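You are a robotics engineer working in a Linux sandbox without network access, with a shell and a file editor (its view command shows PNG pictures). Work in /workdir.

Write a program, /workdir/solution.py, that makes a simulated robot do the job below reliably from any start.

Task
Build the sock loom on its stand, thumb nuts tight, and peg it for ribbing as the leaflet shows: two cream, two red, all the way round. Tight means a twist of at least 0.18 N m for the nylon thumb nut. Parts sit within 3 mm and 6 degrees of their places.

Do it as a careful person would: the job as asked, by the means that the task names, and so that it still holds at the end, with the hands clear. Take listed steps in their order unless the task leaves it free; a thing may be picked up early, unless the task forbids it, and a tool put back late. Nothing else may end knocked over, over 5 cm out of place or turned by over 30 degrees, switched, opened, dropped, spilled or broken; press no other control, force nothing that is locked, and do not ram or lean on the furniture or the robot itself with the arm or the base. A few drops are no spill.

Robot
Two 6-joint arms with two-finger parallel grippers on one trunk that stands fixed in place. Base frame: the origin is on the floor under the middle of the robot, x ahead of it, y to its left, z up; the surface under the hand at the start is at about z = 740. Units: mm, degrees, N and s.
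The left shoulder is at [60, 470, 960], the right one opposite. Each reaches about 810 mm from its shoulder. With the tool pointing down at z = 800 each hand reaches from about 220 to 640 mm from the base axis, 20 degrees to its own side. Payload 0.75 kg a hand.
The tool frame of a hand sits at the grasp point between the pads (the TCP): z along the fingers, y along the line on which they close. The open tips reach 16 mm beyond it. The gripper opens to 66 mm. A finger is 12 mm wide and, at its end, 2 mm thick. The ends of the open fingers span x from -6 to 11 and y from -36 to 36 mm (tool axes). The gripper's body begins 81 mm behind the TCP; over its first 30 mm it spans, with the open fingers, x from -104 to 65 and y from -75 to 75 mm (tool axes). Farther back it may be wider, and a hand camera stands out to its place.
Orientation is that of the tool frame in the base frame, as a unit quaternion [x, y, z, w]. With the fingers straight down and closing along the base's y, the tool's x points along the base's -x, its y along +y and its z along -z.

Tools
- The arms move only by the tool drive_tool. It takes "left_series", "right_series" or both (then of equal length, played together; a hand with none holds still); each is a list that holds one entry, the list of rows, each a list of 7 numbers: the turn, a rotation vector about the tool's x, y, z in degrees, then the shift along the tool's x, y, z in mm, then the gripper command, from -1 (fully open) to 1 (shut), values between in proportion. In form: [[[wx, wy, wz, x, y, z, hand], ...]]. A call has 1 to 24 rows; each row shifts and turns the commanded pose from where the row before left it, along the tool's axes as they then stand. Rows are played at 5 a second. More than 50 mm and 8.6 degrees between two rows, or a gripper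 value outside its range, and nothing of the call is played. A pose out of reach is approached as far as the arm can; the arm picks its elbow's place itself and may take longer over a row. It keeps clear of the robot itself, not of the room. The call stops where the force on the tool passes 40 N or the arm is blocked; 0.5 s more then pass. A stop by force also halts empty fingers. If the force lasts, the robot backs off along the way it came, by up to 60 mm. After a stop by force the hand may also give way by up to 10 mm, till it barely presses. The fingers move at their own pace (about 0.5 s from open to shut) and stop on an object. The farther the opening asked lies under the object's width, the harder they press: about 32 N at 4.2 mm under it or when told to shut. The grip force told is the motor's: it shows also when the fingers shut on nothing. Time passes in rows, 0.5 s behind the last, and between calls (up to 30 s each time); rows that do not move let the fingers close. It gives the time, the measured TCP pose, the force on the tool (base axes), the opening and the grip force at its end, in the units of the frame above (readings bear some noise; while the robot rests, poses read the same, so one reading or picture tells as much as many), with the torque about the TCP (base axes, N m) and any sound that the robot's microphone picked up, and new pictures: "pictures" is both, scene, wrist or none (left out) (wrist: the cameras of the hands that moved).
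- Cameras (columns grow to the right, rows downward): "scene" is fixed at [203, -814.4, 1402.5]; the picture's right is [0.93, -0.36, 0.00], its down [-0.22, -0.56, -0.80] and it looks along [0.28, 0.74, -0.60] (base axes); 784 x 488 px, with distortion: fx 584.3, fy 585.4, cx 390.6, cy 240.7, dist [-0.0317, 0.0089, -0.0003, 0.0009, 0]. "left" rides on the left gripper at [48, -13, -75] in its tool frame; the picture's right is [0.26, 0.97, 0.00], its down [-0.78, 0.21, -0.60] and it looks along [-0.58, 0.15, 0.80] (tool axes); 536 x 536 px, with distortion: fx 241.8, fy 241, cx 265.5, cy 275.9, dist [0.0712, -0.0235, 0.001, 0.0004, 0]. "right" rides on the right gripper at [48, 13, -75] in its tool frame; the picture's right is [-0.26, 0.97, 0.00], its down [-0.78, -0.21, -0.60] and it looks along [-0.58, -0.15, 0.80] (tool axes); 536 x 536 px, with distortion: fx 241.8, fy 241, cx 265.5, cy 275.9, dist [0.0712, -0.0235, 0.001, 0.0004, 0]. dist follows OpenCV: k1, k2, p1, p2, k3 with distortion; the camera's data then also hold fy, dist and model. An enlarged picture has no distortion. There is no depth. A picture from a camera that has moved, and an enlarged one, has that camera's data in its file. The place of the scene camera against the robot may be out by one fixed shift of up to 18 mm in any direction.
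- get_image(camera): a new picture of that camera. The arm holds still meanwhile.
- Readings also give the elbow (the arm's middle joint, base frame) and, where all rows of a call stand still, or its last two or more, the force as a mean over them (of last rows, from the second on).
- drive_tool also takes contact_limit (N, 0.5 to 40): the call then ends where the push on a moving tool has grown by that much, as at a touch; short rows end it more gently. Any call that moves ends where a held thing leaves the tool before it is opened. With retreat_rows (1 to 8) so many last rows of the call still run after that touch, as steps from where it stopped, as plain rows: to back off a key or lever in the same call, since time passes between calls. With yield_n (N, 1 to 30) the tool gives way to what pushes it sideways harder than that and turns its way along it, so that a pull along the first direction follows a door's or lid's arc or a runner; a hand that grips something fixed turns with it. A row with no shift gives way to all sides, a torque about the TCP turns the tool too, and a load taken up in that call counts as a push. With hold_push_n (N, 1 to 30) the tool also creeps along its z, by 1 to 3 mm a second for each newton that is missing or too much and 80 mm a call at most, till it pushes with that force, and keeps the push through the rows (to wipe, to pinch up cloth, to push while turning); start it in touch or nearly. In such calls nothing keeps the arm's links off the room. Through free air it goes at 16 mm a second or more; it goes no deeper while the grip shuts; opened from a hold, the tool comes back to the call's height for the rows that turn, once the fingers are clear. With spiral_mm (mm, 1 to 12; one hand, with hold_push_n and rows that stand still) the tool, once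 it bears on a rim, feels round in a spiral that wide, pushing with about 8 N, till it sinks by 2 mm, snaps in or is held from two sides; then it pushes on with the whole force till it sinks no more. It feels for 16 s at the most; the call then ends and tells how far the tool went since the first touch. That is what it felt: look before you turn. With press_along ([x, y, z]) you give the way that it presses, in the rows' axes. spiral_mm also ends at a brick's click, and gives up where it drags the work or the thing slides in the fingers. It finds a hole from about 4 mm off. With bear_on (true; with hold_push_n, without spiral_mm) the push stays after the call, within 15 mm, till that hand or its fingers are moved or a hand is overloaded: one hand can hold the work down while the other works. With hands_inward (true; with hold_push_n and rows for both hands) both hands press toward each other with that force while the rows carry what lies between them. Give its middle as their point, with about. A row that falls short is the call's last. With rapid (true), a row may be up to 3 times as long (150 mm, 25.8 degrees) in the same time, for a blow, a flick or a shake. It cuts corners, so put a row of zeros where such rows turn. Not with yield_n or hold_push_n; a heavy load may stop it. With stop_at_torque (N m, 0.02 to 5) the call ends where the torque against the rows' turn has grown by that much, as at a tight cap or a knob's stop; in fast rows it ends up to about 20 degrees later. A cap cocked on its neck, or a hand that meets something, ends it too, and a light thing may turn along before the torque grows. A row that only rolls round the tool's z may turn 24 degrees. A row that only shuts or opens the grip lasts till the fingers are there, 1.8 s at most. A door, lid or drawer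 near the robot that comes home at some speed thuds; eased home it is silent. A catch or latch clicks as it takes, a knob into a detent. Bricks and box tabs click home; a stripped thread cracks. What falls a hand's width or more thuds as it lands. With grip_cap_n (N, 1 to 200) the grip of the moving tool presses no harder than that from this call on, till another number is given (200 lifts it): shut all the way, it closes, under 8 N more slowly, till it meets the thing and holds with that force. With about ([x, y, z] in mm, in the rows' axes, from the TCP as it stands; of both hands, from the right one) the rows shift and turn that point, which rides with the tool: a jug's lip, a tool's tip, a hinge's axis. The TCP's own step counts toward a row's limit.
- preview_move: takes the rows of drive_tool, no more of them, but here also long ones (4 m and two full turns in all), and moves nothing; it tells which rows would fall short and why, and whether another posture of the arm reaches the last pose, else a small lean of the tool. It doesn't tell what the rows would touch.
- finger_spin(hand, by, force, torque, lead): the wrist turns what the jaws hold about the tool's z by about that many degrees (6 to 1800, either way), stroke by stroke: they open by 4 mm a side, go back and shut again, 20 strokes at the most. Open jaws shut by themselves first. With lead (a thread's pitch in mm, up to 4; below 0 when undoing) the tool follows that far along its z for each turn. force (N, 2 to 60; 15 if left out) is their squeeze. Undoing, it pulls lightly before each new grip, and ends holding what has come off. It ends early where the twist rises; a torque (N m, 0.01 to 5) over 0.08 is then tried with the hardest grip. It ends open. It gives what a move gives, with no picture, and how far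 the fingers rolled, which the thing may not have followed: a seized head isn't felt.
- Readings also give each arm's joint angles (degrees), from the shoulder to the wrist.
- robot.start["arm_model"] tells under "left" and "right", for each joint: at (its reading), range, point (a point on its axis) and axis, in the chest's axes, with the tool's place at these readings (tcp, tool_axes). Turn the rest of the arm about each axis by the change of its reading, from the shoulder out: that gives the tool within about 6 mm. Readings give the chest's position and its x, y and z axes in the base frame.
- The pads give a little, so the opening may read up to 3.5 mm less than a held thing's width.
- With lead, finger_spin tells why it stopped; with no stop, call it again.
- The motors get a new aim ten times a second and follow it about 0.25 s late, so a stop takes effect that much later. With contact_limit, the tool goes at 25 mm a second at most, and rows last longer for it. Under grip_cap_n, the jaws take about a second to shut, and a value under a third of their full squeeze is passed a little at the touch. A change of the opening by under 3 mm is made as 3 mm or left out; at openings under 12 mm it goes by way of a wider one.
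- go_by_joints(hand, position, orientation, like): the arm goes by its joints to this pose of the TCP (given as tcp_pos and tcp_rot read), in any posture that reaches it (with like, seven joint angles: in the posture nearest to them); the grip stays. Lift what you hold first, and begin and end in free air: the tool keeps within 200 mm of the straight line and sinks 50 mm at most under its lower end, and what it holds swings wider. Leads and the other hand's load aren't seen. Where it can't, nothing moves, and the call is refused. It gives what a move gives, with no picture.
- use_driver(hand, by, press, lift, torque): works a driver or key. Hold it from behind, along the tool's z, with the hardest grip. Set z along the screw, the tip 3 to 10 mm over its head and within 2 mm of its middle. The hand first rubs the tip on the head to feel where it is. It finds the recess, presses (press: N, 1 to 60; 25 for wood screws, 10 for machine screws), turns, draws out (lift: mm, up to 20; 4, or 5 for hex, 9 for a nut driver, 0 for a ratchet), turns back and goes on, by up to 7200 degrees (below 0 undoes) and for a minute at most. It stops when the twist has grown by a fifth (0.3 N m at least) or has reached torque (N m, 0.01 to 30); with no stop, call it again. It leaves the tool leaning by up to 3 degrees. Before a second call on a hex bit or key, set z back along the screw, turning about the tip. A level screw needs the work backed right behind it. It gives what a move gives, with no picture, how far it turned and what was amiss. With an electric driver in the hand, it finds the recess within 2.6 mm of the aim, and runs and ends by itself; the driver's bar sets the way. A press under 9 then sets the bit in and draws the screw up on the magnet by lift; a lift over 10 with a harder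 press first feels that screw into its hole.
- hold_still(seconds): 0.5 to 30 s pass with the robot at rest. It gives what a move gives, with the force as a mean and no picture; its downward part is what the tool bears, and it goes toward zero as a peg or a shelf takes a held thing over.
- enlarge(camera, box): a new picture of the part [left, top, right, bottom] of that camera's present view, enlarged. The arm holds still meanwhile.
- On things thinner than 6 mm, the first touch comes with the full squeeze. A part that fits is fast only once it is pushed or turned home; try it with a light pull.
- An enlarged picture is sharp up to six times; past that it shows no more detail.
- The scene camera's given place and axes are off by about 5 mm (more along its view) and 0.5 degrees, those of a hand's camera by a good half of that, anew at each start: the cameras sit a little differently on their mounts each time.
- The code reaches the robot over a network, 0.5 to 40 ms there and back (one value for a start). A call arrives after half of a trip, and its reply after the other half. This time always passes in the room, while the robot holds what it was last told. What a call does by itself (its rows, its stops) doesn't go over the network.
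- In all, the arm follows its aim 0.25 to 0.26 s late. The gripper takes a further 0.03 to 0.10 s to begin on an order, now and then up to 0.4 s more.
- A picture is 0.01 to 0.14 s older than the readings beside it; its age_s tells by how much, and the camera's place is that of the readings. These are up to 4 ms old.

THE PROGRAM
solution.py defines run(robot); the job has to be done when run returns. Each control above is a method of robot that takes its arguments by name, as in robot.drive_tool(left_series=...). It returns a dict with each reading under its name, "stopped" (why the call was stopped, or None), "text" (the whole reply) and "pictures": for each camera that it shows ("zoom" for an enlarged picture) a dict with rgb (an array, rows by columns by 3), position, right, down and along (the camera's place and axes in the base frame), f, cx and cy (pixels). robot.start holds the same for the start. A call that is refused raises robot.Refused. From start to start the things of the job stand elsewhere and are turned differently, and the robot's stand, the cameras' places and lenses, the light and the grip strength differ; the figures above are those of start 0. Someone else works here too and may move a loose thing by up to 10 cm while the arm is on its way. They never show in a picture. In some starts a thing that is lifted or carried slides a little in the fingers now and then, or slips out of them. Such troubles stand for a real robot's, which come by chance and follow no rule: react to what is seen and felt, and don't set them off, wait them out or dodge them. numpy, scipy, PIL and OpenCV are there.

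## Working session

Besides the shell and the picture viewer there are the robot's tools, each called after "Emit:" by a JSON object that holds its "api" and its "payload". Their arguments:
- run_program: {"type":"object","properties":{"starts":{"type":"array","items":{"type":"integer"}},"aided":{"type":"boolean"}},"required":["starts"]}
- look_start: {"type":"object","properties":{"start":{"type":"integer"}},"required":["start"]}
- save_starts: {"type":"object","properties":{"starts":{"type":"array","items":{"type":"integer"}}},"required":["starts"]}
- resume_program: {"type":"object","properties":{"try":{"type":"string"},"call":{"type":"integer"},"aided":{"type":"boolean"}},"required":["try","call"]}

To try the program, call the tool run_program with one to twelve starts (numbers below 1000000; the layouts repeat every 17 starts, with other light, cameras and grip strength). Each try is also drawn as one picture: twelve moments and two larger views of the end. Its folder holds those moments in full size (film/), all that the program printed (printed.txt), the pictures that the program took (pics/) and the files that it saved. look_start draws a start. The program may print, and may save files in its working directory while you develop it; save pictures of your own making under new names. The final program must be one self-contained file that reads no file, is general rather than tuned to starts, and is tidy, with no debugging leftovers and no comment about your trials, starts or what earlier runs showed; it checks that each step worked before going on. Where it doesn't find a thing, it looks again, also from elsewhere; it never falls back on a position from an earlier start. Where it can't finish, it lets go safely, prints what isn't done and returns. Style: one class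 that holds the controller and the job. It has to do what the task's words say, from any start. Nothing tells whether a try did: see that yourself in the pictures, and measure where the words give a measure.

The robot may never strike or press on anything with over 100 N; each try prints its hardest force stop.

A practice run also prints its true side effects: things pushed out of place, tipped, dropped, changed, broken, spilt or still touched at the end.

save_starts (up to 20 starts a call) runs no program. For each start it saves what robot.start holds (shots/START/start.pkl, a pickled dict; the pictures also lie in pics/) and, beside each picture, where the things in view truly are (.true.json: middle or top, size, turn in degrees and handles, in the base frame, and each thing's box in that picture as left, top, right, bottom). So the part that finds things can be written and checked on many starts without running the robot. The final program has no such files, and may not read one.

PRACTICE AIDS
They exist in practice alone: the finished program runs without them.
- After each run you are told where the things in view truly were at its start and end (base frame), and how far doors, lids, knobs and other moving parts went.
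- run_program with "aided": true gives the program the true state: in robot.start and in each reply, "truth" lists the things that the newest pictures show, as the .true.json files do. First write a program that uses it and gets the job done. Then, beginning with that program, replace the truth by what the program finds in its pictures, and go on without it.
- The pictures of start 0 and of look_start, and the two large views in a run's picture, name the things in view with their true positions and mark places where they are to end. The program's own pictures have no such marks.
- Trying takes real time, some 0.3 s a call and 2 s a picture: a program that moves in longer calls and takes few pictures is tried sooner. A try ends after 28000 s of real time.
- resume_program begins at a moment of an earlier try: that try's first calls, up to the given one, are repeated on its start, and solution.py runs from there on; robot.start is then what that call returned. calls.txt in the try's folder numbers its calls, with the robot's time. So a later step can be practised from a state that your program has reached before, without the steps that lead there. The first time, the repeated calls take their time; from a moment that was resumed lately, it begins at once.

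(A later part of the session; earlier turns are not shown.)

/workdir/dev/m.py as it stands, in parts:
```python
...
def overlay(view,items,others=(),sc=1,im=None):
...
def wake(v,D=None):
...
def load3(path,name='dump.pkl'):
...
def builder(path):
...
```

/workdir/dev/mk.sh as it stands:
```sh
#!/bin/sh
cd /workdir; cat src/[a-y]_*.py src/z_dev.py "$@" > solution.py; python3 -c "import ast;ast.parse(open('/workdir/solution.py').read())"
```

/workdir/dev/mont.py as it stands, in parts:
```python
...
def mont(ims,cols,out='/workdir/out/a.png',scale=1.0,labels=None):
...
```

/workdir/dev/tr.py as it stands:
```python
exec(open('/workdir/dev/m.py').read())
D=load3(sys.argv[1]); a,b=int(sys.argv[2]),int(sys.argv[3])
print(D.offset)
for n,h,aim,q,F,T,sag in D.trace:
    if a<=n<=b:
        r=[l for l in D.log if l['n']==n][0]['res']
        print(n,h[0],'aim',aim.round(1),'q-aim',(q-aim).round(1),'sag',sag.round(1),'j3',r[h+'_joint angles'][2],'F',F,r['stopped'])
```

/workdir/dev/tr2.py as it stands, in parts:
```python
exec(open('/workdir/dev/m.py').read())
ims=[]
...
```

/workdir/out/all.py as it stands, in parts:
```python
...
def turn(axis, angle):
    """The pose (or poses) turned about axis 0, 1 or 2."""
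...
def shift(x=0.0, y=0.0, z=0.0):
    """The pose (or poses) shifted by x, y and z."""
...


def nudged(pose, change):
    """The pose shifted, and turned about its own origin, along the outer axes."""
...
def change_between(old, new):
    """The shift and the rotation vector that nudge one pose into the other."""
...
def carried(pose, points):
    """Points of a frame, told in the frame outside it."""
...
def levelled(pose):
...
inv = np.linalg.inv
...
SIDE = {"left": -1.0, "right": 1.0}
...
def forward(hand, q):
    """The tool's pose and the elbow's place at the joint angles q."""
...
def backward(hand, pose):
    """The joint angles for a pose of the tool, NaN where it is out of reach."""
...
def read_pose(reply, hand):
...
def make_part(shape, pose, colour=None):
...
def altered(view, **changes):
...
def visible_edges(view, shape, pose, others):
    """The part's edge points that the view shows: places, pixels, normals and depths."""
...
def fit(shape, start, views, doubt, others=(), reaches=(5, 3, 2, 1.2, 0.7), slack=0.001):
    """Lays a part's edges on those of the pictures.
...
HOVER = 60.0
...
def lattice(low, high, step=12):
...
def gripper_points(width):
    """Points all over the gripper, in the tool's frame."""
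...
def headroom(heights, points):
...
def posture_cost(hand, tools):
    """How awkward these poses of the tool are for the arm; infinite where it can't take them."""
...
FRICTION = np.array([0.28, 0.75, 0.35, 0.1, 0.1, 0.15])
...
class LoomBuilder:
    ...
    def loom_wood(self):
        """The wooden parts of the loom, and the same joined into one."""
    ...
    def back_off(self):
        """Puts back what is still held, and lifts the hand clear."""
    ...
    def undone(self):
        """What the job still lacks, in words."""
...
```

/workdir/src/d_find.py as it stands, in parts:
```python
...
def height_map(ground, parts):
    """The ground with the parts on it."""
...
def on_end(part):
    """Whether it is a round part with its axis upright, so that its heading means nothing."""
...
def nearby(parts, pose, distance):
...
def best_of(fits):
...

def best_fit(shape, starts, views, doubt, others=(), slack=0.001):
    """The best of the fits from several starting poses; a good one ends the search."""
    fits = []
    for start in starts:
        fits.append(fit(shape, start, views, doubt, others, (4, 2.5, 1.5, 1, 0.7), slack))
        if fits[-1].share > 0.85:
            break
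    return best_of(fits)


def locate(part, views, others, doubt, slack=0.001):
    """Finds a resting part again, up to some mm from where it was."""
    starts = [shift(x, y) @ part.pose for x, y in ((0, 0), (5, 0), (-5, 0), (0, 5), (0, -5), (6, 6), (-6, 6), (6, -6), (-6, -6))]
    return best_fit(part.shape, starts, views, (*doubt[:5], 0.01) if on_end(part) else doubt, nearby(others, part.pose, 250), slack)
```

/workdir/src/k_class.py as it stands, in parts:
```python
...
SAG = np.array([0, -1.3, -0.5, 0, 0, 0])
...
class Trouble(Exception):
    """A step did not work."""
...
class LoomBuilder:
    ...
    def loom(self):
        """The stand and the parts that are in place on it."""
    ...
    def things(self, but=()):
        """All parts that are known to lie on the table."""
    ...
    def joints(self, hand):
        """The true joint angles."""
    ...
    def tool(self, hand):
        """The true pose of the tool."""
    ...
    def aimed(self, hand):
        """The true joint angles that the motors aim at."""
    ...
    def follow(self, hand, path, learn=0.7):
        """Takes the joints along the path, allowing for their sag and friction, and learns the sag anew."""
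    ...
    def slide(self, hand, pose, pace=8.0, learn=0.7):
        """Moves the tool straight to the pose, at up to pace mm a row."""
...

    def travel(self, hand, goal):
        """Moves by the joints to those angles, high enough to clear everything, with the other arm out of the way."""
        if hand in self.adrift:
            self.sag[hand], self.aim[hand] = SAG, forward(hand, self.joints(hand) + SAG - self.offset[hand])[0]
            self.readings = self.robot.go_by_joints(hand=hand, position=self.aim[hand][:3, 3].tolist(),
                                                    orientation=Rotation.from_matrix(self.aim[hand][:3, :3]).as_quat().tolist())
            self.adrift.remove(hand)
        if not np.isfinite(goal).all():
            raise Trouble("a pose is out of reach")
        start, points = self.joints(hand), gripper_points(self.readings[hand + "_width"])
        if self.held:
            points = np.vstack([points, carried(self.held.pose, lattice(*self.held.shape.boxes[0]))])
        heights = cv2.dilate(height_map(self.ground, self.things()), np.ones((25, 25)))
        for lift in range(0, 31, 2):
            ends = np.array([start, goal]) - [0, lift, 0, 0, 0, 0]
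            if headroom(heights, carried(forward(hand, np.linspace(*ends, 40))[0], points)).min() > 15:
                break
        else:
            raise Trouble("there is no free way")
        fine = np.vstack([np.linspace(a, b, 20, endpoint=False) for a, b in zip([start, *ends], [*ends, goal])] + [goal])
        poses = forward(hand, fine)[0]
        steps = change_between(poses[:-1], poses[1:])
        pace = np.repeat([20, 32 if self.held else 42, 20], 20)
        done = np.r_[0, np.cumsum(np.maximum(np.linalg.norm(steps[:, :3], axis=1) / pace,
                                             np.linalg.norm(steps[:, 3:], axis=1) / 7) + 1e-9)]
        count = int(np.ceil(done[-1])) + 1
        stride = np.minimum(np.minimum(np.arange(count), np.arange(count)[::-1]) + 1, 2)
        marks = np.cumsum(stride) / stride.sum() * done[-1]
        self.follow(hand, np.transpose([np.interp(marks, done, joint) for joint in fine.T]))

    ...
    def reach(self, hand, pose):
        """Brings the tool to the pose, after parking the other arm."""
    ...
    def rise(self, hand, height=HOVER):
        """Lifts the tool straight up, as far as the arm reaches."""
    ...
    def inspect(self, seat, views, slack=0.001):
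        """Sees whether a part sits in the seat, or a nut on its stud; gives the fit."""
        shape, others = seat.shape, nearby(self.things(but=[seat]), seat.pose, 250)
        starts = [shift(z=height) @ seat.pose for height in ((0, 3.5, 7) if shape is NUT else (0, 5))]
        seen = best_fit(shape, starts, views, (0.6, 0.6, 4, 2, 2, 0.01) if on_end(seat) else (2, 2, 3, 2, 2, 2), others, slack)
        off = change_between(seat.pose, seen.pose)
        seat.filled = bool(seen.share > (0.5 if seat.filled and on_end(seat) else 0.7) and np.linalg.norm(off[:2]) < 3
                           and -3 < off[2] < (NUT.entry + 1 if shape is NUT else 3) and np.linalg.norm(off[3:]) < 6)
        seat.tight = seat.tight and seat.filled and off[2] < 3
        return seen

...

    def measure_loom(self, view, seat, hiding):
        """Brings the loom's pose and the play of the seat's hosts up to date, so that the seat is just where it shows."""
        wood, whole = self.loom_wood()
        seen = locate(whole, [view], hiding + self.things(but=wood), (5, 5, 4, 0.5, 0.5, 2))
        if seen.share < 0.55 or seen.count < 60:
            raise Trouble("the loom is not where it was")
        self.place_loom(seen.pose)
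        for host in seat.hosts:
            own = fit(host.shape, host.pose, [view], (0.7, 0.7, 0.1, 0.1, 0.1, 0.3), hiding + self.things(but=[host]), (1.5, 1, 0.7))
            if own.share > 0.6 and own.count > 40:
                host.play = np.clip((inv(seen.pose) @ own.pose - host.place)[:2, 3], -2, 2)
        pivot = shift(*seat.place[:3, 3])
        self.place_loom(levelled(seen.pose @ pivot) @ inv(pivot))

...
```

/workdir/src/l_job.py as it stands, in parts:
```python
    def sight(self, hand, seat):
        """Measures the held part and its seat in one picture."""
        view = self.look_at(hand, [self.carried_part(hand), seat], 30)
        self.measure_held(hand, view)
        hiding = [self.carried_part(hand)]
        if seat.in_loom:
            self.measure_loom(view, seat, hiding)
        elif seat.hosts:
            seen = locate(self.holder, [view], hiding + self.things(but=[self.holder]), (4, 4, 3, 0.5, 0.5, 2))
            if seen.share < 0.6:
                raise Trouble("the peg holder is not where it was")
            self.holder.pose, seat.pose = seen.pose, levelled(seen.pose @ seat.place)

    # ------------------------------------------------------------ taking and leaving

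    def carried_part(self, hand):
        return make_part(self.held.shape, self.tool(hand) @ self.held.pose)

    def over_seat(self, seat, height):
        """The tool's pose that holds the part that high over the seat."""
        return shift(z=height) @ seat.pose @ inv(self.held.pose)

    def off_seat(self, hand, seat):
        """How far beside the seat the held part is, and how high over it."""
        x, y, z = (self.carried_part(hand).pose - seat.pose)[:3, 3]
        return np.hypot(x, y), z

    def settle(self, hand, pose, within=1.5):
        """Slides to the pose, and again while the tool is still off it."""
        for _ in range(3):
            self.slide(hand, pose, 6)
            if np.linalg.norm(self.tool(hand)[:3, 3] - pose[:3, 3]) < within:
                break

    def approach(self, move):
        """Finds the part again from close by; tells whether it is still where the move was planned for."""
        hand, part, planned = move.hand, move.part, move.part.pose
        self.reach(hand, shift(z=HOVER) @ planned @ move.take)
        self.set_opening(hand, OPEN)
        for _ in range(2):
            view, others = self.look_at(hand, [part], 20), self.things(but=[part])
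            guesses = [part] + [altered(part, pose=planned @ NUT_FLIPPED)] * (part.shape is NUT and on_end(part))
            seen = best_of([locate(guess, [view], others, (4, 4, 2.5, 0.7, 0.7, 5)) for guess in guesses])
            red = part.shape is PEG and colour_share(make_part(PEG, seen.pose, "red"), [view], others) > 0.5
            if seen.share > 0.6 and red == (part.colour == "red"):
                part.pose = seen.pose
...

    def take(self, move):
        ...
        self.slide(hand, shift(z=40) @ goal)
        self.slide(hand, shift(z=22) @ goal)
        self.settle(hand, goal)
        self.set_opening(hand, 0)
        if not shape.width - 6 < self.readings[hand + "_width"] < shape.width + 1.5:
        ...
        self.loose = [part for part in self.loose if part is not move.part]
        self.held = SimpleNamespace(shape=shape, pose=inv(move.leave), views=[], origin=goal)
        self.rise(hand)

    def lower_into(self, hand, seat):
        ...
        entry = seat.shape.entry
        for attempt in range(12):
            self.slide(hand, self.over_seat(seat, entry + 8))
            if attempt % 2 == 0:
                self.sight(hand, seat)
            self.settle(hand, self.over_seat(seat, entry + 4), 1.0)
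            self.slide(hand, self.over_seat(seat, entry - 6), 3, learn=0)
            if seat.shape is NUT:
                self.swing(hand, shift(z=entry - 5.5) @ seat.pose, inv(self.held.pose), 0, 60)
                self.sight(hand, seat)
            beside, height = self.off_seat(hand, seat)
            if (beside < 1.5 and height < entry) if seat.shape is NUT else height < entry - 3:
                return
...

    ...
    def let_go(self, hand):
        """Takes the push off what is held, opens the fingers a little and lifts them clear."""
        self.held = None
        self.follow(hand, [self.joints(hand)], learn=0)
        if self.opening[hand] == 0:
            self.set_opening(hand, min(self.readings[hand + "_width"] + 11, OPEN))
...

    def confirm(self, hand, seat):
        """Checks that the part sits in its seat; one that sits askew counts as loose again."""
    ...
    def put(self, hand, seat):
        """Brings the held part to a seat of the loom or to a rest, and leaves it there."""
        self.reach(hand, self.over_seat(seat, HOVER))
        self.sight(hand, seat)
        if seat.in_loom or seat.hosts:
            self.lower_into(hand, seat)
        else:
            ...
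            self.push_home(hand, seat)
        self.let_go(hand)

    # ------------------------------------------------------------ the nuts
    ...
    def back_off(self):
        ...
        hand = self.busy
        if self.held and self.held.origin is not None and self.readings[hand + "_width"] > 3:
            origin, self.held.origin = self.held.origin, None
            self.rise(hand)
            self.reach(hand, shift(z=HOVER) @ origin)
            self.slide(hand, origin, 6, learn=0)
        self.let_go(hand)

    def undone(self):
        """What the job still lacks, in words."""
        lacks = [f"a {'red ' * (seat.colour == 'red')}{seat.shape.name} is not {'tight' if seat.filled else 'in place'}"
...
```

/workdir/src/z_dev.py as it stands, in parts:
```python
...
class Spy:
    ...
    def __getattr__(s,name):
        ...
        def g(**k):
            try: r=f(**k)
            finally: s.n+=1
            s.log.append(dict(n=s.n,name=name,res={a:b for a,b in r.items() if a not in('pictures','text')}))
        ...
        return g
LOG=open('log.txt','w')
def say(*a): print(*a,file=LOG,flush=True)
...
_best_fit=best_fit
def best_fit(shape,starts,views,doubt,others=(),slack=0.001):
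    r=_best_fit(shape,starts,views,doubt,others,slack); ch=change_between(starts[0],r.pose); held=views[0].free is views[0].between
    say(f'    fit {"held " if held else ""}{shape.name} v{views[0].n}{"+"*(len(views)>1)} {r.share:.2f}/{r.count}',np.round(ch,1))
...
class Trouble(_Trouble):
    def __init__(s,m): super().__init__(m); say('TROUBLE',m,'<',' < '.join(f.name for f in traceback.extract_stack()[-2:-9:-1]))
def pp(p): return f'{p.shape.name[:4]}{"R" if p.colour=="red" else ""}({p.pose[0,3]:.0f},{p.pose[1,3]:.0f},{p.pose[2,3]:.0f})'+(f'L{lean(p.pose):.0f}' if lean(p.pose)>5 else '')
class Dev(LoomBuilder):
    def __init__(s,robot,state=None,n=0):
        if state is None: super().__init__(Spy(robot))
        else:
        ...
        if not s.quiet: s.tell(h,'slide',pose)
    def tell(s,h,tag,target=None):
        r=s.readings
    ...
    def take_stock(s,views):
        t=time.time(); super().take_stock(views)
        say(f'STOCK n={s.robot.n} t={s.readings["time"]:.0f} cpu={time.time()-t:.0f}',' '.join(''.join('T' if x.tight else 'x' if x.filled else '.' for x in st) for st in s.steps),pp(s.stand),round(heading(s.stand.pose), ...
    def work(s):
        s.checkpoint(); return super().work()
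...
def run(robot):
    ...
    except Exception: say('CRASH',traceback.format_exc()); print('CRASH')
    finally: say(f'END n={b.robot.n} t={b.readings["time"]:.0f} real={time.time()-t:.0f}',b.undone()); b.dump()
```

View /workdir/out/a.png

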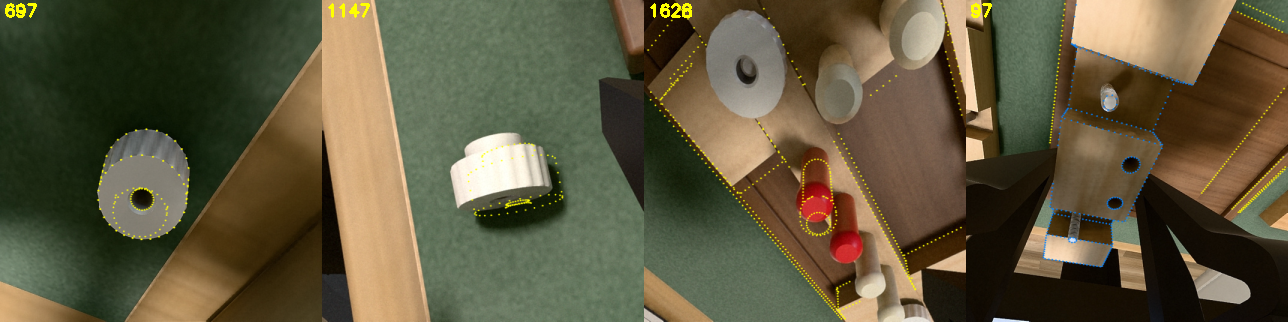

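```bash
cd /workdir && ls runs/022_start19/ck*.pkl | tr '\n' ' ' | sed 's/runs.022_start19.//g'; cat > dev/g1.py <<'E'
exec(open('/workdir/dev/m.py').read())
run=sys.argv[1]; D=load3(run); b=builder(run+'/ck%s.pkl'%sys.argv[2])
wood,whole=b.loom_wood()
for a,e in zip(sys.argv[3::2],sys.argv[4::2]):
  print('--',a,e)
  for v in D.views:
    if int(a)<=v.n<=int(e):
        w=wake(v,D); s=fit(whole.shape,whole.pose,[w],(3,3,2,.3,.3,1),[],(4,2.5,1.5,1,.7))
        if s.count>100: print(v.n,v.hand[0],v.motors.round(),f'{s.share:.2f}/{s.count}',change_between(whole.pose,s.pose).round(1))
E
python3 dev/g1.py 022_start19 1532 1484 1532 1538 1586
```

```text
ck1120.pkl ck114.pkl ck1144.pkl ck1303.pkl ck1363.pkl ck1425.pkl ck1429.pkl ck1480.pkl ck1532.pkl ck1535.pkl ck1586.pkl ck1638.pkl ck179.pkl ck195.pkl ck263.pkl ck331.pkl ck399.pkl ck467.pkl ck535.pkl ck610.pkl ck626.pkl ck648.pkl ck671.pkl ck692.pkl ck86.pkl ck882.pkl ck896.pkl ck920.pkl -- 1484 1532
1488 l [14.  6. 95. -2. 78. -3.] 0.86/245 [ 2.1 -2.6 -2.4 -0.3 -0.3  0.4]
1491 l [13. 10. 91. -4. 68. -4.] 0.93/216 [ 2.2 -2.3 -1.3 -0.3  0.   0.1]
1497 l [ 42.  44.  41. -16.  81.  24.] 0.70/506 [ 0.5 -0.1 -0.1 -0.4 -0.3 -0.2]
1498 l [ 42.  44.  41. -16.  81.  24.] 0.69/125 [ 0.4  0.4 -0.8 -0.1 -0.1 -0.1]
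1500 l [ 43.  41.  42. -10.  90.  24.] 0.70/1049 [-0.8  0.2  0.5  0.   0.   0.2]
1501 l [ 43.  41.  42. -10.  90.  24.] 0.61/222 [-0.8 -0.   1.6 -0.  -0.1  0.1]
1503 l [44. 37. 48. -4. 96. 25.] 0.75/1218 [-0.   0.5  0.1 -0.6 -0.9  0.1]
1504 l [44. 37. 48. -4. 96. 25.] 0.66/336 [-0.2  0.8 -0.4 -0.3 -0.3  0.1]
1506 l [51. 25. 67.  0. 91. 31.] 0.75/693 [ 0.2  0.9 -0.9 -0.2 -0.5 -0.1]
1507 l [51. 25. 67.  0. 91. 31.] 0.75/319 [ 0.1  0.6 -1.1 -0.3 -0.2 -0.2]
1511 r [ 23.  -3. 105.   2.  82.  10.] 0.75/141 [-0.6  0.6 -0.7  0.  -0.2  0.2]
1514 r [20. 10. 88.  0. 81.  7.] 0.63/266 [-0.4  0.3  0.2 -0.  -0.1  0.2]
1517 r [19. 13. 85. -3. 72.  7.] 0.70/197 [-0.5 -0.7  0.8 -0.1  0.1 -0.2]
1523 r [ 47.  45.  39. -21.  79.  35.] 0.66/326 [-1.6 -0.5  2.3 -0.4  0.7 -0.1]
1525 r [ 48.  44.  37. -14.  89.  35.] 0.70/231 [-0.6  0.   1.5 -0.  -0.1 -0. ]
1526 r [ 48.  44.  37. -14.  89.  35.] 0.68/721 [-1.1  0.1  1.9 -0.1  0.1  0. ]
1528 r [ 48.  45.  31.  -4. 102.  34.] 0.71/455 [ 0.4  0.1 -0.5 -0.1 -0.1 -0.1]
1529 r [ 48.  45.  31.  -4. 102.  34.] 0.67/1095 [ 0.9  0.1 -0.6 -0.  -1.   0.1]
1531 r [52. 33. 52.  2. 98. 39.] 0.75/477 [-0.7 -0.6 -0.8 -0.1 -0.1  0. ]
1532 r [52. 33. 52.  2. 98. 39.] 0.77/914 [-0.4 -0.1 -0.8  0.  -0.5  0.2]
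-- 1538 1586
1551 l [ 35.  44.  41. -14.  79.  17.] 0.79/188 [ 0.7 -0.1  0.3 -0.3 -0.6 -0.1]
1554 l [36. 40. 43. -9. 89. 17.] 0.81/794 [-0.2  0.4  0.5 -0.5 -0.1 -0.2]
1557 l [38. 36. 50. -3. 94. 18.] 0.71/1285 [ 0.3 -0.  -0.1 -0.7 -0.9  0. ]
1560 l [43. 23. 71.  0. 90. 24.] 0.77/941 [-0.   0.6 -0.  -0.6 -0.5 -0.1]
1561 l [43. 23. 71.  0. 90. 24.] 0.83/182 [-0.   0.7 -0.3 -0.2 -0.  -0.1]
1568 r [12. 14. 82.  1. 83. -1.] 0.68/116 [ 1.   1.7  0.   0.   0.3 -0.9]
1577 r [ 41.  42.  44. -19.  74.  30.] 0.75/145 [-0.4 -0.8  2.2  0.  -0.5  0.2]
1580 r [ 40.  51.  23. -10.  97.  25.] 0.23/213 [-0.2 -0.5  2.4 -0.1 -0.1 -0.5]
1583 r [42. 39. 40. -4. 98. 28.] 0.28/528 [-0.9 -0.6  1.8 -0.   0.1 -0.2]
1585 r [45. 29. 57.  2. 96. 32.] 0.63/206 [-0.1  0.2 -0.9 -0.1 -0.1  0.1]
1586 r [45. 29. 57.  2. 96. 32.] 0.68/1054 [ 0.5  0.4 -1.  -0.1 -0.8  0.1]
```

```bash
cd /workdir && cat > dev/g2.py <<'E'
exec(open('/workdir/dev/m.py').read())
run=sys.argv[1]; D=load3(run); b=builder(run+'/ck%s.pkl'%sys.argv[2])
wood,whole=b.loom_wood(); ns=[int(a) for a in sys.argv[3:]]
mont([overlay(D.view(n),[(whole.shape,whole.pose)]) for n in ns],3,scale=.8,labels=ns)
E
python3 dev/g2.py 022_start19 1532 1580 1583 1586; python3 dev/tr.py 022_start19 1574 1586 | cut -c1-110
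```

```text
{'left': array([-0.32,  0.39, -0.75,  0.06, -1.62,  3.25]), 'right': array([ 0.99,  0.26, -0.39, -1.97, -3.57,
1575 r aim [ 42.   42.2  42.9 -21.4  70.6  30. ] q-aim [-0.3  0.5  1.   0.6 -0.2 -0.8] sag [ 0.2 -1.5 -0.1 -0.
1578 r aim [ 40.8  47.2  26.8 -11.9  90.7  24.8] q-aim [ 0.2  3.9 -4.3 -0.2  2.5 -0.3] sag [ 0.1 -1.3 -0.5 -0.
1581 r aim [42.9 37.  40.  -5.5 94.  27.4] q-aim [-0.4  2.6 -0.1 -0.1  0.3 -0.7] sag [ 0.1 -3.3  1.5 -0.1 -1. 
1584 r aim [46.5 27.5 57.5 -0.  91.7 31.8] q-aim [-0.5  2.2 -0.6  0.1  0.3 -0.6] sag [ 0.1 -2.3  0.3 -0.1 -0.8
```

View /workdir/out/a.png

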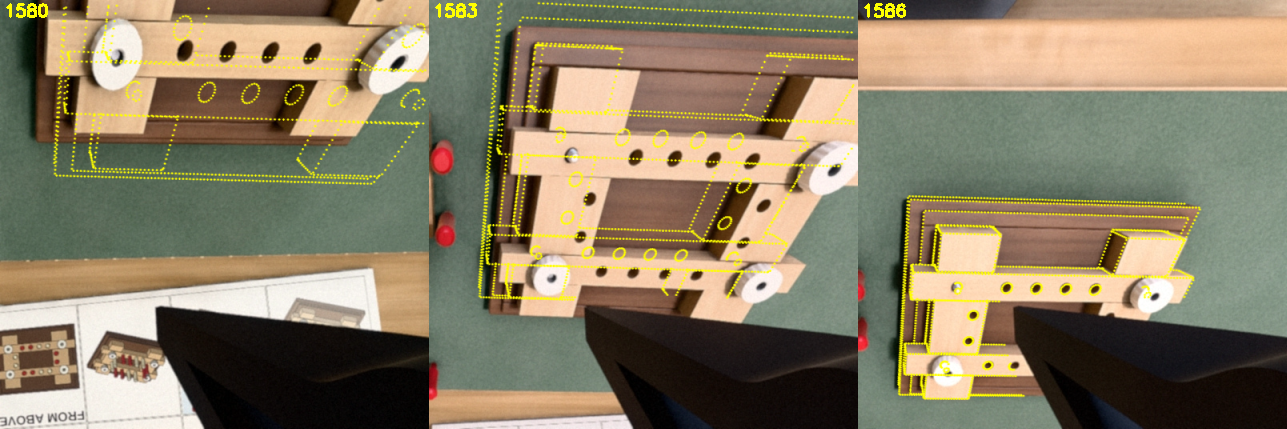

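```bash
cd /workdir && cat > dev/g3.py <<'E'
exec(open('/workdir/dev/m.py').read())
D=load3(sys.argv[1])
for l in D.log:
    if int(sys.argv[2])<=l['n']<=int(sys.argv[3]): r=l['res']; print(l['n'],l['name'],r.get('time'),r.get('right_tcp_pos'),r.get('right_joint angles'),r.get('right_wrist_force'),list(r)[:6] if l['name']=='enlarge' else '')
E
python3 dev/g3.py 022_start19 1575 1586; ls runs/022_start19/pics | tail -12; cat runs/022_start19/calls.txt | sed -n 1576,1586p | cut -c1-200
```

```text
1575 drive_tool 2024.5 [563.9, -118.3, 979.7] [40.7, 42.4, 0.0, 44.4, -18.8, 74.0, 30.1] [-11.5, -10.3, -2.8] 
1576 enlarge None None None None ['stopped', '1.90 times; it has an f, cx and cy of its own']
1577 enlarge None None None None ['stopped', '1.90 times; it has an f, cx and cy of its own']
1578 drive_tool 2025.7 [534.2, -117.0, 992.9] [40.0, 50.8, 0.0, 22.9, -10.1, 96.8, 25.3] [2.6, 2.6, 0.7] 
1579 enlarge None None None None ['stopped', '1.90 times; it has an f, cx and cy of its own']
1580 enlarge None None None None ['stopped', '1.90 times; it has an f, cx and cy of its own']
1581 drive_tool 2026.9 [472.5, -121.3, 1008.5] [41.5, 39.4, 0.0, 40.4, -3.5, 97.8, 27.6] [3.5, 2.6, -2.4] 
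1582 enlarge None None None None ['stopped', '1.90 times; it has an f, cx and cy of its own']
1583 enlarge None None None None ['stopped', '1.90 times; it has an f, cx and cy of its own']
1584 drive_tool 2028.1 [401.8, -117.8, 1009.9] [45.0, 29.4, 0.0, 57.3, 2.1, 95.6, 32.0] [10.2, 10.6, 1.8] 
1585 enlarge None None None None ['stopped', '1.90 times; it has an f, cx and cy of its own']
1586 enlarge None None None None ['stopped', '1.90 times; it has an f, cx and cy of its own']
949_zoom.json
949_zoom.png
957_zoom.json
957_zoom.png
959_zoom.json
959_zoom.png
965_zoom.json
965_zoom.png
970_zoom.json
970_zoom.png
974_zoom.json
974_zoom.png
1576 2024.5 s enlarge
1577 2024.5 s enlarge
1578 2025.7 s drive_tool
1579 2025.7 s enlarge
1580 2025.7 s enlarge
1581 2026.9 s drive_tool
1582 2026.9 s enlarge
1583 2026.9 s enlarge
1584 2028.1 s drive_tool
1585 2028.1 s enlarge
1586 2028.1 s enlarge
```

```bash
cd /workdir && cat > dev/g4.py <<'E'
exec(open('/workdir/dev/m.py').read())
for run in sys.argv[1:]:
  D=load3(run); held={f[0]:f for f in D.fits if f[6]}; out=[]; seen=set()
  for n,shape,p0,p1,others,doubt,h in D.fits:
    if shape.name!='loom': continue
    v=D.view(n); nr=visible_edges(v,shape,p0,others)[2]; m=np.linalg.eigvalsh(nr.T@nr)[0] if len(nr) else 0
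    kind=held[n][1].name[:3] if n in held else '-'
    s=f'{n}{kind}:{m:.0f}/{np.linalg.norm((p1-p0)[:3,3]):.1f}'
    if kind in('cro','rai'):
        if (kind,round(m/5)) in seen: continue
        seen.add((kind,round(m/5)))
        hp=inv(v.tool)@held[n][3]; mount=inv(v.tool)@v.camera; best=[]
        for dx,dy,dz in product((-80,-40,0,40,80),(-80,-40,0,40,80),(0,40)):
            T=shift(dx,dy,dz)@v.tool
            if not np.isfinite(posture_cost(v.hand,T)): continue
            nr=visible_edges(altered(v,camera=T@mount),shape,p0,[make_part(held[n][1],T@hp)])[2]
            best.append((np.linalg.eigvalsh(nr.T@nr)[0] if len(nr) else 0,dx,dy,dz))
        s+=' best %.0f (%d,%d,%d)\n'%max(best,key=lambda b:b[0]-0.3*np.linalg.norm(b[1:]))
    out.append(s)
  print(run,' '.join(out))
E
python3 dev/g4.py 022_start27 022_start19 022_start18 022_start33 022_start17| cut -c1-1500
```

```text
022_start27 97cro:46/5.1 best 164 (40,-40,0)
 99cro:19/3.7 best 167 (40,-40,40)
 147cro:24/0.8 best 129 (-80,-80,40)
 233-:95/0.5 242cro:58/1.1 best 210 (-80,40,40)
 244cro:2/0.7 best 192 (-40,80,40)
 314cro:3/1.7 best 198 (-40,80,40)
 464-:150/0.4 476rai:95/2.9 best 293 (80,-80,40)
 478rai:63/0.8 best 273 (80,-80,40)
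 487-:195/1.6 497rai:121/0.9 best 274 (0,-80,40)
 499rai:99/0.6 best 283 (0,-80,40)
 521-:222/0.7 531thu:162/0.9 533thu:122/0.6 539thu:156/1.1 544-:326/1.3 695-:286/3.1 766thu:155/0.8 768thu:127/0.4 774thu:146/0.5 781thu:144/0.4 786-:127/0.5 943-:209/2.7 953thu:171/1.5 955thu:118/1.3 959thu:198/1.6 965thu:196/1.5 970-:311/1.7 1128-:247/3.6 1209thu:189/0.9 1211thu:204/0.5 1216thu:254/0.7 1221-:378/0.7 1373-:244/0.7 1384peg:156/2.0 1386peg:135/0.3 1396-:116/0.2 1405peg:145/0.5 1407peg:121/0.6 1417-:113/0.7 1426peg:325/1.6 1428peg:186/1.1 1438-:245/0.7 1449peg:164/0.5 1451peg:137/0.6 1466-:217/1.0 1477peg:216/0.9 1479peg:136/0.4 1489-:215/0.6 1500peg:135/0.8 1502peg:116/0.4 1512-:186/0.4 1523peg:147/0.5 1589peg:140/0.6 1591peg:83/0.7 1601-:123/0.8 1612peg:198/0.8 1614peg:94/0.9 1628-:88/4.8 1689peg:129/1.0 1691peg:92/0.7 1701-:104/0.3 1711peg:131/0.8 1713peg:92/0.2 1723-:125/0.9 1733peg:88/2.0 1735peg:75/0.2 1744-:106/0.9 1753peg:94/0.7 1755peg:57/0.5 1765-:74/0.2
022_start19 97cro:54/1.2 best 139 (-80,-40,0)
 99cro:40/3.8 best 142 (-80,-40,40)
 114-:101/0.7 124cro:1/3.3 best 87 (-40,-40,0)
 207cro:18/0.7 best 181 (-80,80,40)
 273cro:43/0.3 best 176 (-80,40,40)
 341cro:35/1.6 best 242 (-80,80,40)
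 548cro:13/1.2 best 177 (-40,40,40)
 558-:29/9.4 637rai:91/1.5 best 220 (-40,80,0)
 639rai:155/0.8 best 248 (-80,80,40)
 648-:235/1.2 659rai:207/1.2 best 280 (-80,0,40)
 671-:326/1.2 681thu:188/1.3 683thu:142/0.8 687thu:222/1.2 692-:288/0.8 882-:146/1.0 907thu:264/1.5 909thu:206/1.1 915thu:124/0.6 920-:147/0.2 1120-:224/4.3 1132thu:138/1.5 1134thu:106/1.1 1139thu:176/2.2 1144-:342/0.5 1303-:302/4.4
022_start18 96cro:0/8.6 best 172 (-40,-80,0)

022_start33 97cro:0/0.8 best 88 (-40,-40,0)

022_start17 96cro:83/2.1 best 109 (0,-40,0)
 98cro:44/1.2 best 122 (0,-40,40)
 110-:142/0.8 140cro:18/0.3 best 164 (0,80,40)
 278cro:14/1.2 best 167 (0,80,40)
 687cro:48/1.9 best 154 (0,80,0)
 826cro:10/0.4 best 172 (0,80,40)
```

```bash
cd /workdir && cp -r src out/src_bak2 && python3 - <<'E'
import re
def sub(f,a,b):
    s=open(f).read(); assert s.count(a)==1,(f,a,s.count(a)); open(f,'w').write(s.replace(a,b))
K,L,Dd='src/k_class.py','src/l_job.py','src/d_find.py'
sub(K,'''        if hand in self.adrift:
            self.sag[hand], self.aim[hand] = SAG, forward(hand, self.joints(hand) + SAG - self.offset[hand])[0]
            self.readings = self.robot.go_by_joints(hand=hand, position=self.aim[hand][:3, 3].tolist(),
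                                                    orientation=Rotation.from_matrix(self.aim[hand][:3, :3]).as_quat().tolist())
            self.adrift.remove(hand)
        if not np.isfinite(goal).all():
            raise Trouble("a pose is out of reach")
        start, points = self.joints(hand), gripper_points(self.readings[hand + "_width"])
        if self.held:
            points = np.vstack([points, carried(self.held.pose, lattice(*self.held.shape.boxes[0]))])
        heights = cv2.dilate(height_map(self.ground, self.things()), np.ones((25, 25)))
        for lift in range(0, 31, 2):
            ends = np.array([start, goal]) - [0, lift, 0, 0, 0, 0]
            if headroom(heights, carried(forward(hand, np.linspace(*ends, 40))[0], points)).min() > 15:
                break
''','''        if not np.isfinite(goal).all():
            raise Trouble("a pose is out of reach")
        if hand in self.adrift:
            self.anchor(hand)
        start, clear = self.joints(hand), self.clearance(hand)
        for lift in range(0, 31, 2):
            ends = np.array([start, goal]) - [0, lift, 0, 0, 0, 0]
            if clear(forward(hand, np.linspace(*ends, 40))[0]):
                break
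''')
sub(K,'''    def travel(self, hand, goal):''','''    def anchor(self, hand):
        """Gives the motors an aim outright, since the sum of many rows strays from what it should be."""
        self.sag[hand], self.aim[hand] = SAG, forward(hand, self.joints(hand) + SAG - self.offset[hand])[0]
        self.readings = self.robot.go_by_joints(
            hand=hand, position=self.aim[hand][:3, 3].tolist(), like=list(self.readings[hand + "_joint angles"]),
            orientation=Rotation.from_matrix(self.aim[hand][:3, :3]).as_quat().tolist())
        self.adrift.remove(hand)

    def clearance(self, hand):
        """A test of whether the gripper and what it holds are well clear of everything at given poses."""
        points = gripper_points(self.readings[hand + "_width"])
        if self.held:
            points = np.vstack([points, carried(self.held.pose, lattice(*self.held.shape.boxes[0]))])
        heights = cv2.dilate(height_map(self.ground, self.things()), np.ones((25, 25)))
        return lambda poses: headroom(heights, carried(poses, points)).min() > 15

    def travel(self, hand, goal):''')
sub(K,'''        pace = np.repeat([20, 32 if self.held else 42, 20], 20)
        done = np.r_[0, np.cumsum(np.maximum(np.linalg.norm(steps[:, :3], axis=1) / pace,
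                                             np.linalg.norm(steps[:, 3:], axis=1) / 7) + 1e-9)]
        count = int(np.ceil(done[-1])) + 1
        stride = np.minimum(np.minimum(np.arange(count), np.arange(count)[::-1]) + 1, 2)
''','''        rows = [np.linalg.norm(steps[:, :3], axis=1) / np.repeat([20, 32 if self.held else 42, 20], 20),
                np.linalg.norm(steps[:, 3:], axis=1) / 7, abs(np.diff(fine[:, :3], axis=0)).max(1) / 6]
        done = np.r_[0, np.cumsum(np.max(rows, 0) + 1e-9)]
        stride = np.r_[1, [2] * int(done[-1]), 1, 0.5, 0]
''')
sub(K,'''    def measure_loom(self, view, seat, hiding):
        """Brings the loom's pose and the play of the seat's hosts up to date, so that the seat is just where it shows."""
        wood, whole = self.loom_wood()
        seen = locate(whole, [view], hiding + self.things(but=wood), (5, 5, 4, 0.5, 0.5, 2))
        if seen.share < 0.55 or seen.count < 60:
''','''    def telling(self, view, hiding):
        """How many points of the loom's edges the view has to tie it down by, in the weakest direction."""
        wood, whole = self.loom_wood()
        normals = visible_edges(view, whole.shape, whole.pose, hiding + nearby(self.things(but=wood), whole.pose, 250))[2]
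        return np.linalg.eigvalsh(normals.T @ normals)[0]

    def measure_loom(self, view, seat, hiding):
        """Brings the loom's pose and the play of the seat's hosts up to date, so that the seat is just where it shows."""
        if self.telling(view, hiding) < 55:
            return
        wood, whole = self.loom_wood()
        seen = locate(whole, [view], hiding + self.things(but=wood), (3, 3, 2, 0.5, 0.5, 1.5))
        if seen.share < 0.52:
''')
sub(K,"seen.share > (0.5 if seat.filled and on_end(seat) else 0.7)","seen.share > (0.55 if seat.filled else 0.7)")
sub(Dd,'''def best_fit(shape, starts, views, doubt, others=(), slack=0.001):
    """The best of the fits from several starting poses; a good one ends the search."""
    fits = []
    for start in starts:
        fits.append(fit(shape, start, views, doubt, others, (4, 2.5, 1.5, 1, 0.7), slack))
        if fits[-1].share > 0.85:
            break
    return best_of(fits)
''','''def best_fit(shape, starts, views, doubt, others=(), slack=0.001, toll=0.0):
    """The best fit from several starting poses, less a toll for each mm from the first; a good one ends the search."""
    fits, merits = [], []
    for start in starts:
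        fits.append(fit(shape, start, views, doubt, others, (4, 2.5, 1.5, 1, 0.7), slack))
        merits.append(fits[-1].share - toll * np.linalg.norm((fits[-1].pose - starts[0])[:3, 3]))
        if max(merits) > 0.85 - 6 * toll:
            break
    return fits[np.argmax(merits)]
''')
sub(Dd,'''    return best_fit(part.shape, starts, views, (*doubt[:5], 0.01) if on_end(part) else doubt, nearby(others, part.pose, 250), slack)''',
'''    doubt = (*doubt[:5], 0.01) if on_end(part) else doubt
    return best_fit(part.shape, starts, views, doubt, nearby(others, part.pose, 250), slack, toll=0.015)''')
sub(L,'''            self.holder.pose, seat.pose = seen.pose, levelled(seen.pose @ seat.place)
''','''            self.holder.pose, seat.pose = seen.pose, levelled(seen.pose @ seat.place)
        return view

    def take_aim(self, hand, seat):
        """Hovers over the seat and sights it, also from aside where the held part hides too much of the loom."""
        self.reach(hand, self.over_seat(seat, HOVER))
        view, clear = self.sight(hand, seat), self.clearance(hand)

        def telling(step):
            pose = shift(*step) @ self.tool(hand)
            if any(step) and not (np.isfinite(posture_cost(hand, pose)) and clear(pose)):
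                return -np.inf
            hiding = [make_part(self.held.shape, pose @ self.held.pose)]
            return self.telling(altered(view, camera=pose @ self.mount[hand]), hiding) - 0.3 * np.linalg.norm(step)

        if seat.in_loom and telling((0, 0, 0)) < 85:
            aside = max(product(range(-80, 81, 40), range(-80, 81, 40), (0, 40)), key=telling)
            self.reach(hand, shift(*aside) @ self.tool(hand))
            self.sight(hand, seat)
            self.reach(hand, self.over_seat(seat, HOVER))
''')
sub(L,'''        """Slides to the pose, and again while the tool is still off it."""
        for _ in range(3):
            self.slide(hand, pose, 6)
            if np.linalg.norm(self.tool(hand)[:3, 3] - pose[:3, 3]) < within:
                break
''','''        """Slides to the pose, and again while the tool is still off it; gives by how much it is."""
        for _ in range(3):
            self.slide(hand, pose, 6)
            miss = np.linalg.norm((self.tool(hand) - pose)[:3, 3])
            if miss < within:
                break
        return miss
''')
sub(L,"if seen.share > 0.6 and red ==","if seen.share > 0.7 and red ==")
sub(L,'''        self.slide(hand, shift(z=22) @ goal)
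        self.settle(hand, goal)
''','''        if self.settle(hand, shift(z=22) @ goal, 3) > 5 or self.settle(hand, goal) > 5:
            raise Trouble(f"the fingers don't get to the {shape.name}")
''')
sub(L,"views=[], origin=goal)","views=[], ways_back=[goal @ inv(move.leave), goal])")
sub(L,'''        for attempt in range(12):
            self.slide(hand, self.over_seat(seat, entry + 8))
            if attempt % 2 == 0:
                self.sight(hand, seat)
            self.settle(hand, self.over_seat(seat, entry + 4), 1.0)
            self.slide(hand, self.over_seat(seat, entry - 6), 3, learn=0)
''','''        for attempt in range(12):
            if attempt in (4, 8):
                self.rise(hand, HOVER - entry)
                self.take_aim(hand, seat)
            self.slide(hand, self.over_seat(seat, entry + 8))
            if attempt % 2 == 0:
                self.sight(hand, seat)
            aside = shift(*turn(2, 137 * attempt)[:2, 0] * (attempt % 4 > 1))
            self.settle(hand, aside @ self.over_seat(seat, entry + 4), 1.0)
            self.slide(hand, aside @ self.over_seat(seat, entry - 6), 3, learn=0)
''')
sub(L,'''        self.held = None
        self.follow(hand''','''        self.held = None
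        self.adrift.add(hand)
        self.follow(hand''')
sub(L,'''        self.reach(hand, self.over_seat(seat, HOVER))
        self.sight(hand, seat)
        if seat.in_loom or seat.hosts:''','''        self.take_aim(hand, seat)
        if seat.in_loom or seat.hosts:''')
sub(L,'''        self.rise(hand)
        self.confirm(hand, seat)''','''        self.let_go(hand)
        self.confirm(hand, seat)''')
sub(L,'''        if self.held and self.held.origin is not None and self.readings[hand + "_width"] > 3:
            origin, self.held.origin = self.held.origin, None
            self.rise(hand)
            self.reach(hand, shift(z=HOVER) @ origin)
            self.slide(hand, origin, 6, learn=0)
''','''        if self.held and self.held.origin is not None and self.readings[hand + "_width"] > 3:
            origin, self.held.origin = self.held.origin, None
            pose = origin @ inv(self.held.pose)
            if not np.isfinite(posture_cost(hand, shift(z=[0, HOVER]) @ pose)).all():
                pose = origin @ self.held.grip
            self.rise(hand)
            self.reach(hand, shift(z=HOVER) @ pose)
            self.slide(hand, pose, 6, learn=0)
''')
sub(L,"views=[], ways_back=[goal @ inv(move.leave), goal])","grip=move.leave, origin=goal @ inv(move.leave), views=[])")
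Z='src/z_dev.py'
sub(Z,'''def best_fit(shape,starts,views,doubt,others=(),slack=0.001):
    r=_best_fit(shape,starts,views,doubt,others,slack);''','''def best_fit(shape,starts,views,doubt,others=(),slack=0.001,toll=0.0):
    r=_best_fit(shape,starts,views,doubt,others,slack,toll);''')
sub(Z,'''            try: r=f(**k)
            finally: s.n+=1''','''            t=time.time()
            try: r=f(**k)
            finally: s.n+=1; e=SPENT.setdefault(name,[0,0]); e[0]+=1; e[1]+=time.time()-t''')
sub(Z,"LOG=open","SPENT={}\nLOG=open")
sub(Z,"real={time.time()-t:.0f}',","real={time.time()-t:.0f} cpu={time.process_time():.0f}',{k:np.round(v).tolist() for k,v in SPENT.items()},")
sub(Z,"def tell(s,h,tag,target=None):","""def anchor(s,h):
        a=s.aim[h]; super().anchor(h); say('  anchor',s.robot.n,h,np.round(s.joints(h)-s.aimed(h),1),s.readings['stopped'])
    def take_aim(s,h,seat):
        n=s.robot.n; super().take_aim(h,seat); say('    aimed',s.robot.n-n)
    def tell(s,h,tag,target=None):""")
E
cat > dev/g5.py <<'E'
exec(open('/workdir/dev/m.py').read())
for run in sys.argv[1:]:
  D=load3(run); out=[]; t=time.time()
  for n,shape,p0,p1,others,doubt,h in D.fits:
    if shape.name!='loom': continue
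    v=D.view(n); nr=visible_edges(v,shape,p0,others)[2]; m=np.linalg.eigvalsh(nr.T@nr)[0] if len(nr) else 0
    if m<55: continue
    s=locate(make_part(shape,p0),[v],others,(3,3,2,.5,.5,1.5)); d=np.linalg.norm((s.pose-p1)[:3,3])
    if d>0.7 or s.share<0.62: out.append(f'{n}: m{m:.0f} {s.share:.2f} new{change_between(p0,s.pose).round(1)} old{change_between(p0,p1).round(1)}')
  print(run,time.time()-t); print('\n'.join(out))
E
python3 dev/g5.py 022_start27 022_start19
```

```text
022_start27 31.526976108551025
695: m286 0.62 new[-3.1 -0.2 -0.1  0.4  0.7  0.7] old[-3.1 -0.2 -0.1  0.4  0.7  0.8]
1628: m88 0.68 new[-0.4  0.2  0.1 -0.2  0.6 -0.3] old[-0.3  4.8 -0.7 -0.8  0.4 -0.6]
022_start19 8.39353609085083
1303: m302 0.68 new[-1.2  0.9  2.2 -1.5 -1.8  0.4] old[-0.7  2.1  3.8 -1.6 -2.2  0.6]
```

```bash
cd /workdir && python3 - <<'E'
Z='src/z_dev.py'; s=open(Z).read()
s=s.replace("""    def __init__(s,m): super().__init__(m); say(""","""    seen=[]
    def __init__(s,m):
        s.seen.append(m)
        if s.seen.count(m)>4 or len(s.seen)>10: say('TROUBLE',m,'< too often'); raise RuntimeError('too often')
        super().__init__(m); say(""")
open(Z,'w').write(s)
E
cat > dev/fake.py <<'E'
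exec(open('/workdir/dev/m.py').read())
class Fake:
    class Refused(Exception): pass
    def __init__(s,b): s.P=dict(b.aim); s.w={h:66. for h in SIDE}; s.t=0; s.n=0; s.b=b; s.grab=0
    def read(s):
        r=dict(stopped=None,time=s.t); s.n+=1
        for h in SIDE:
            q=backward(h,s.P[h])-SAG; T,e=forward(h,q)
            r|={h+'_tcp_pos':T[:3,3],h+'_tcp_rot':Rotation.from_matrix(T[:3,:3]).as_quat(),h+'_joint angles':list(np.insert(q,2,0)),h+'_elbow':e,h+'_width':s.w[h],h+'_torque':[0,0,0]}
        return r
    def drive_tool(s,**k):
        (key,(rows,)),=k.items(); h=key.split('_')[0]
        for r in rows: s.P[h]=s.P[h]@nudged(np.eye(4),np.r_[r[3:6],r[:3]]); s.w[h]=max((1-r[6])*33,s.grab)
        s.t+=.5+.2*len(rows); return s.read()
    def go_by_joints(s,hand,position,orientation,like): s.P[hand]=read_pose({hand+'_tcp_pos':position,hand+'_tcp_rot':orientation},hand); return s.read()
    def enlarge(s,camera,box):
        f,cx,cy=s.b.lens[camera]; k=536/(box[2]-box[0])
        return dict(pictures=dict(zoom=dict(rgb=np.zeros((536,536,3),np.uint8),f=f*k,cx=(cx-box[0])*k,cy=(cy-box[1])*k)))
def faked(path):
    b=builder(path); b.robot=Fake(b); b.readings=b.robot.read(); return b
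E
cat > dev/g6.py <<'E'
exec(open('/workdir/dev/fake.py').read())
locate=lambda part,*a,**k: SimpleNamespace(pose=part.pose,share=.9,count=300)
best_fit=lambda shape,starts,*a,**k: SimpleNamespace(pose=starts[0],share=.9,count=300)
fit=lambda shape,start,*a,**k: SimpleNamespace(pose=start,share=.9,count=300)
colour_share=lambda *a: RED
for run in sys.argv[1:]:
    b=faked(run+'/ck86.pkl'); t=time.time()
    def tighten(seat): seat.tight=True
    b.tighten=tighten
    ta,tk,ap=b.take_aim,b.take,b.approach
    def take_aim(h,seat):
        n=b.robot.n; ta(h,seat); print(seat.shape.name[:3]+('' if seat.in_loom else '*')+str(b.robot.n-n),end=' ')
    def take(m): b.robot.grab=m.part.shape.width-1; tk(m)
    def approach(m):
        global RED; RED=m.part.colour=='red'; return ap(m)
    b.take_aim,b.take,b.approach=take_aim,take,approach
    try:
        while b.work(): pass
    except Trouble as e: print('TROUBLE',e); b.back_off()
    print(run,b.undone(),b.robot.n,round(b.robot.t),round(time.time()-t))
E
python3 dev/g6.py 022_start18 022_start33 022_start21
```

```text
TROUBLE the fingers don't get to the cross bar
022_start18 ['a cross bar is not in place (2x)', 'a rail is not in place (2x)', 'a thumb nut is not in place (4x)', 'a peg is not in place (6x)', 'a red peg is not in place (6x)'] 10 14 0
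TROUBLE the fingers don't get to the cross bar
022_start33 ['a cross bar is not in place (2x)', 'a rail is not in place (2x)', 'a thumb nut is not in place (4x)', 'a peg is not in place (6x)', 'a red peg is not in place (6x)'] 9 13 0
TROUBLE the fingers don't get to the cross bar
022_start21 ['a cross bar is not in place (2x)', 'a rail is not in place (2x)', 'a thumb nut is not in place (4x)', 'a peg is not in place (6x)', 'a red peg is not in place (6x)'] 9 14 0
```

```bash
cd /workdir && python3 - <<'E'
s=open('dev/fake.py').read()
s=s.replace("s.grab=0\n","s.grab=0; s.q={h:backward(h,s.P[h])-SAG for h in SIDE}\n    def move(s,h): a=backward(h,s.P[h])-SAG; s.q[h]=np.clip(s.q[h],a-FRICTION,a+FRICTION)\n")
s=s.replace("q=backward(h,s.P[h])-SAG; T,e","s.move(h); q=s.q[h]; T,e").replace("s.w[h]=max(","s.move(h); s.w[h]=max(")
open('dev/fake.py','w').write(s)
E
python3 dev/g6.py 022_start18 022_start33 022_start21
```

```text
cro3 cro1 rai3 rai1 thu1 thu1 thu1 thu1 peg1 peg*1 peg1 peg1 peg1 peg1 peg2 peg1 peg1 peg4 peg4 peg1 peg3 022_start18 [] 358 554 15
cro3 cro*1 cro3 rai1 rai*1 rai1 thu1 thu*1 thu1 thu1 thu1 peg1 peg1 peg1 peg1 peg1 peg1 peg1 peg1 peg1 peg1 peg1 peg4 022_start33 [] 376 567 18
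cro3 cro1 rai1 rai1 thu1 thu1 thu1 thu1 peg1 peg*1 peg1 peg1 peg1 peg1 peg*1 peg2 peg1 peg1 peg4 peg4 peg1 peg3 022_start21 [] 370 575 15
```

```bash
cd /workdir && dev/mk.sh
```

```text
(no output)
```

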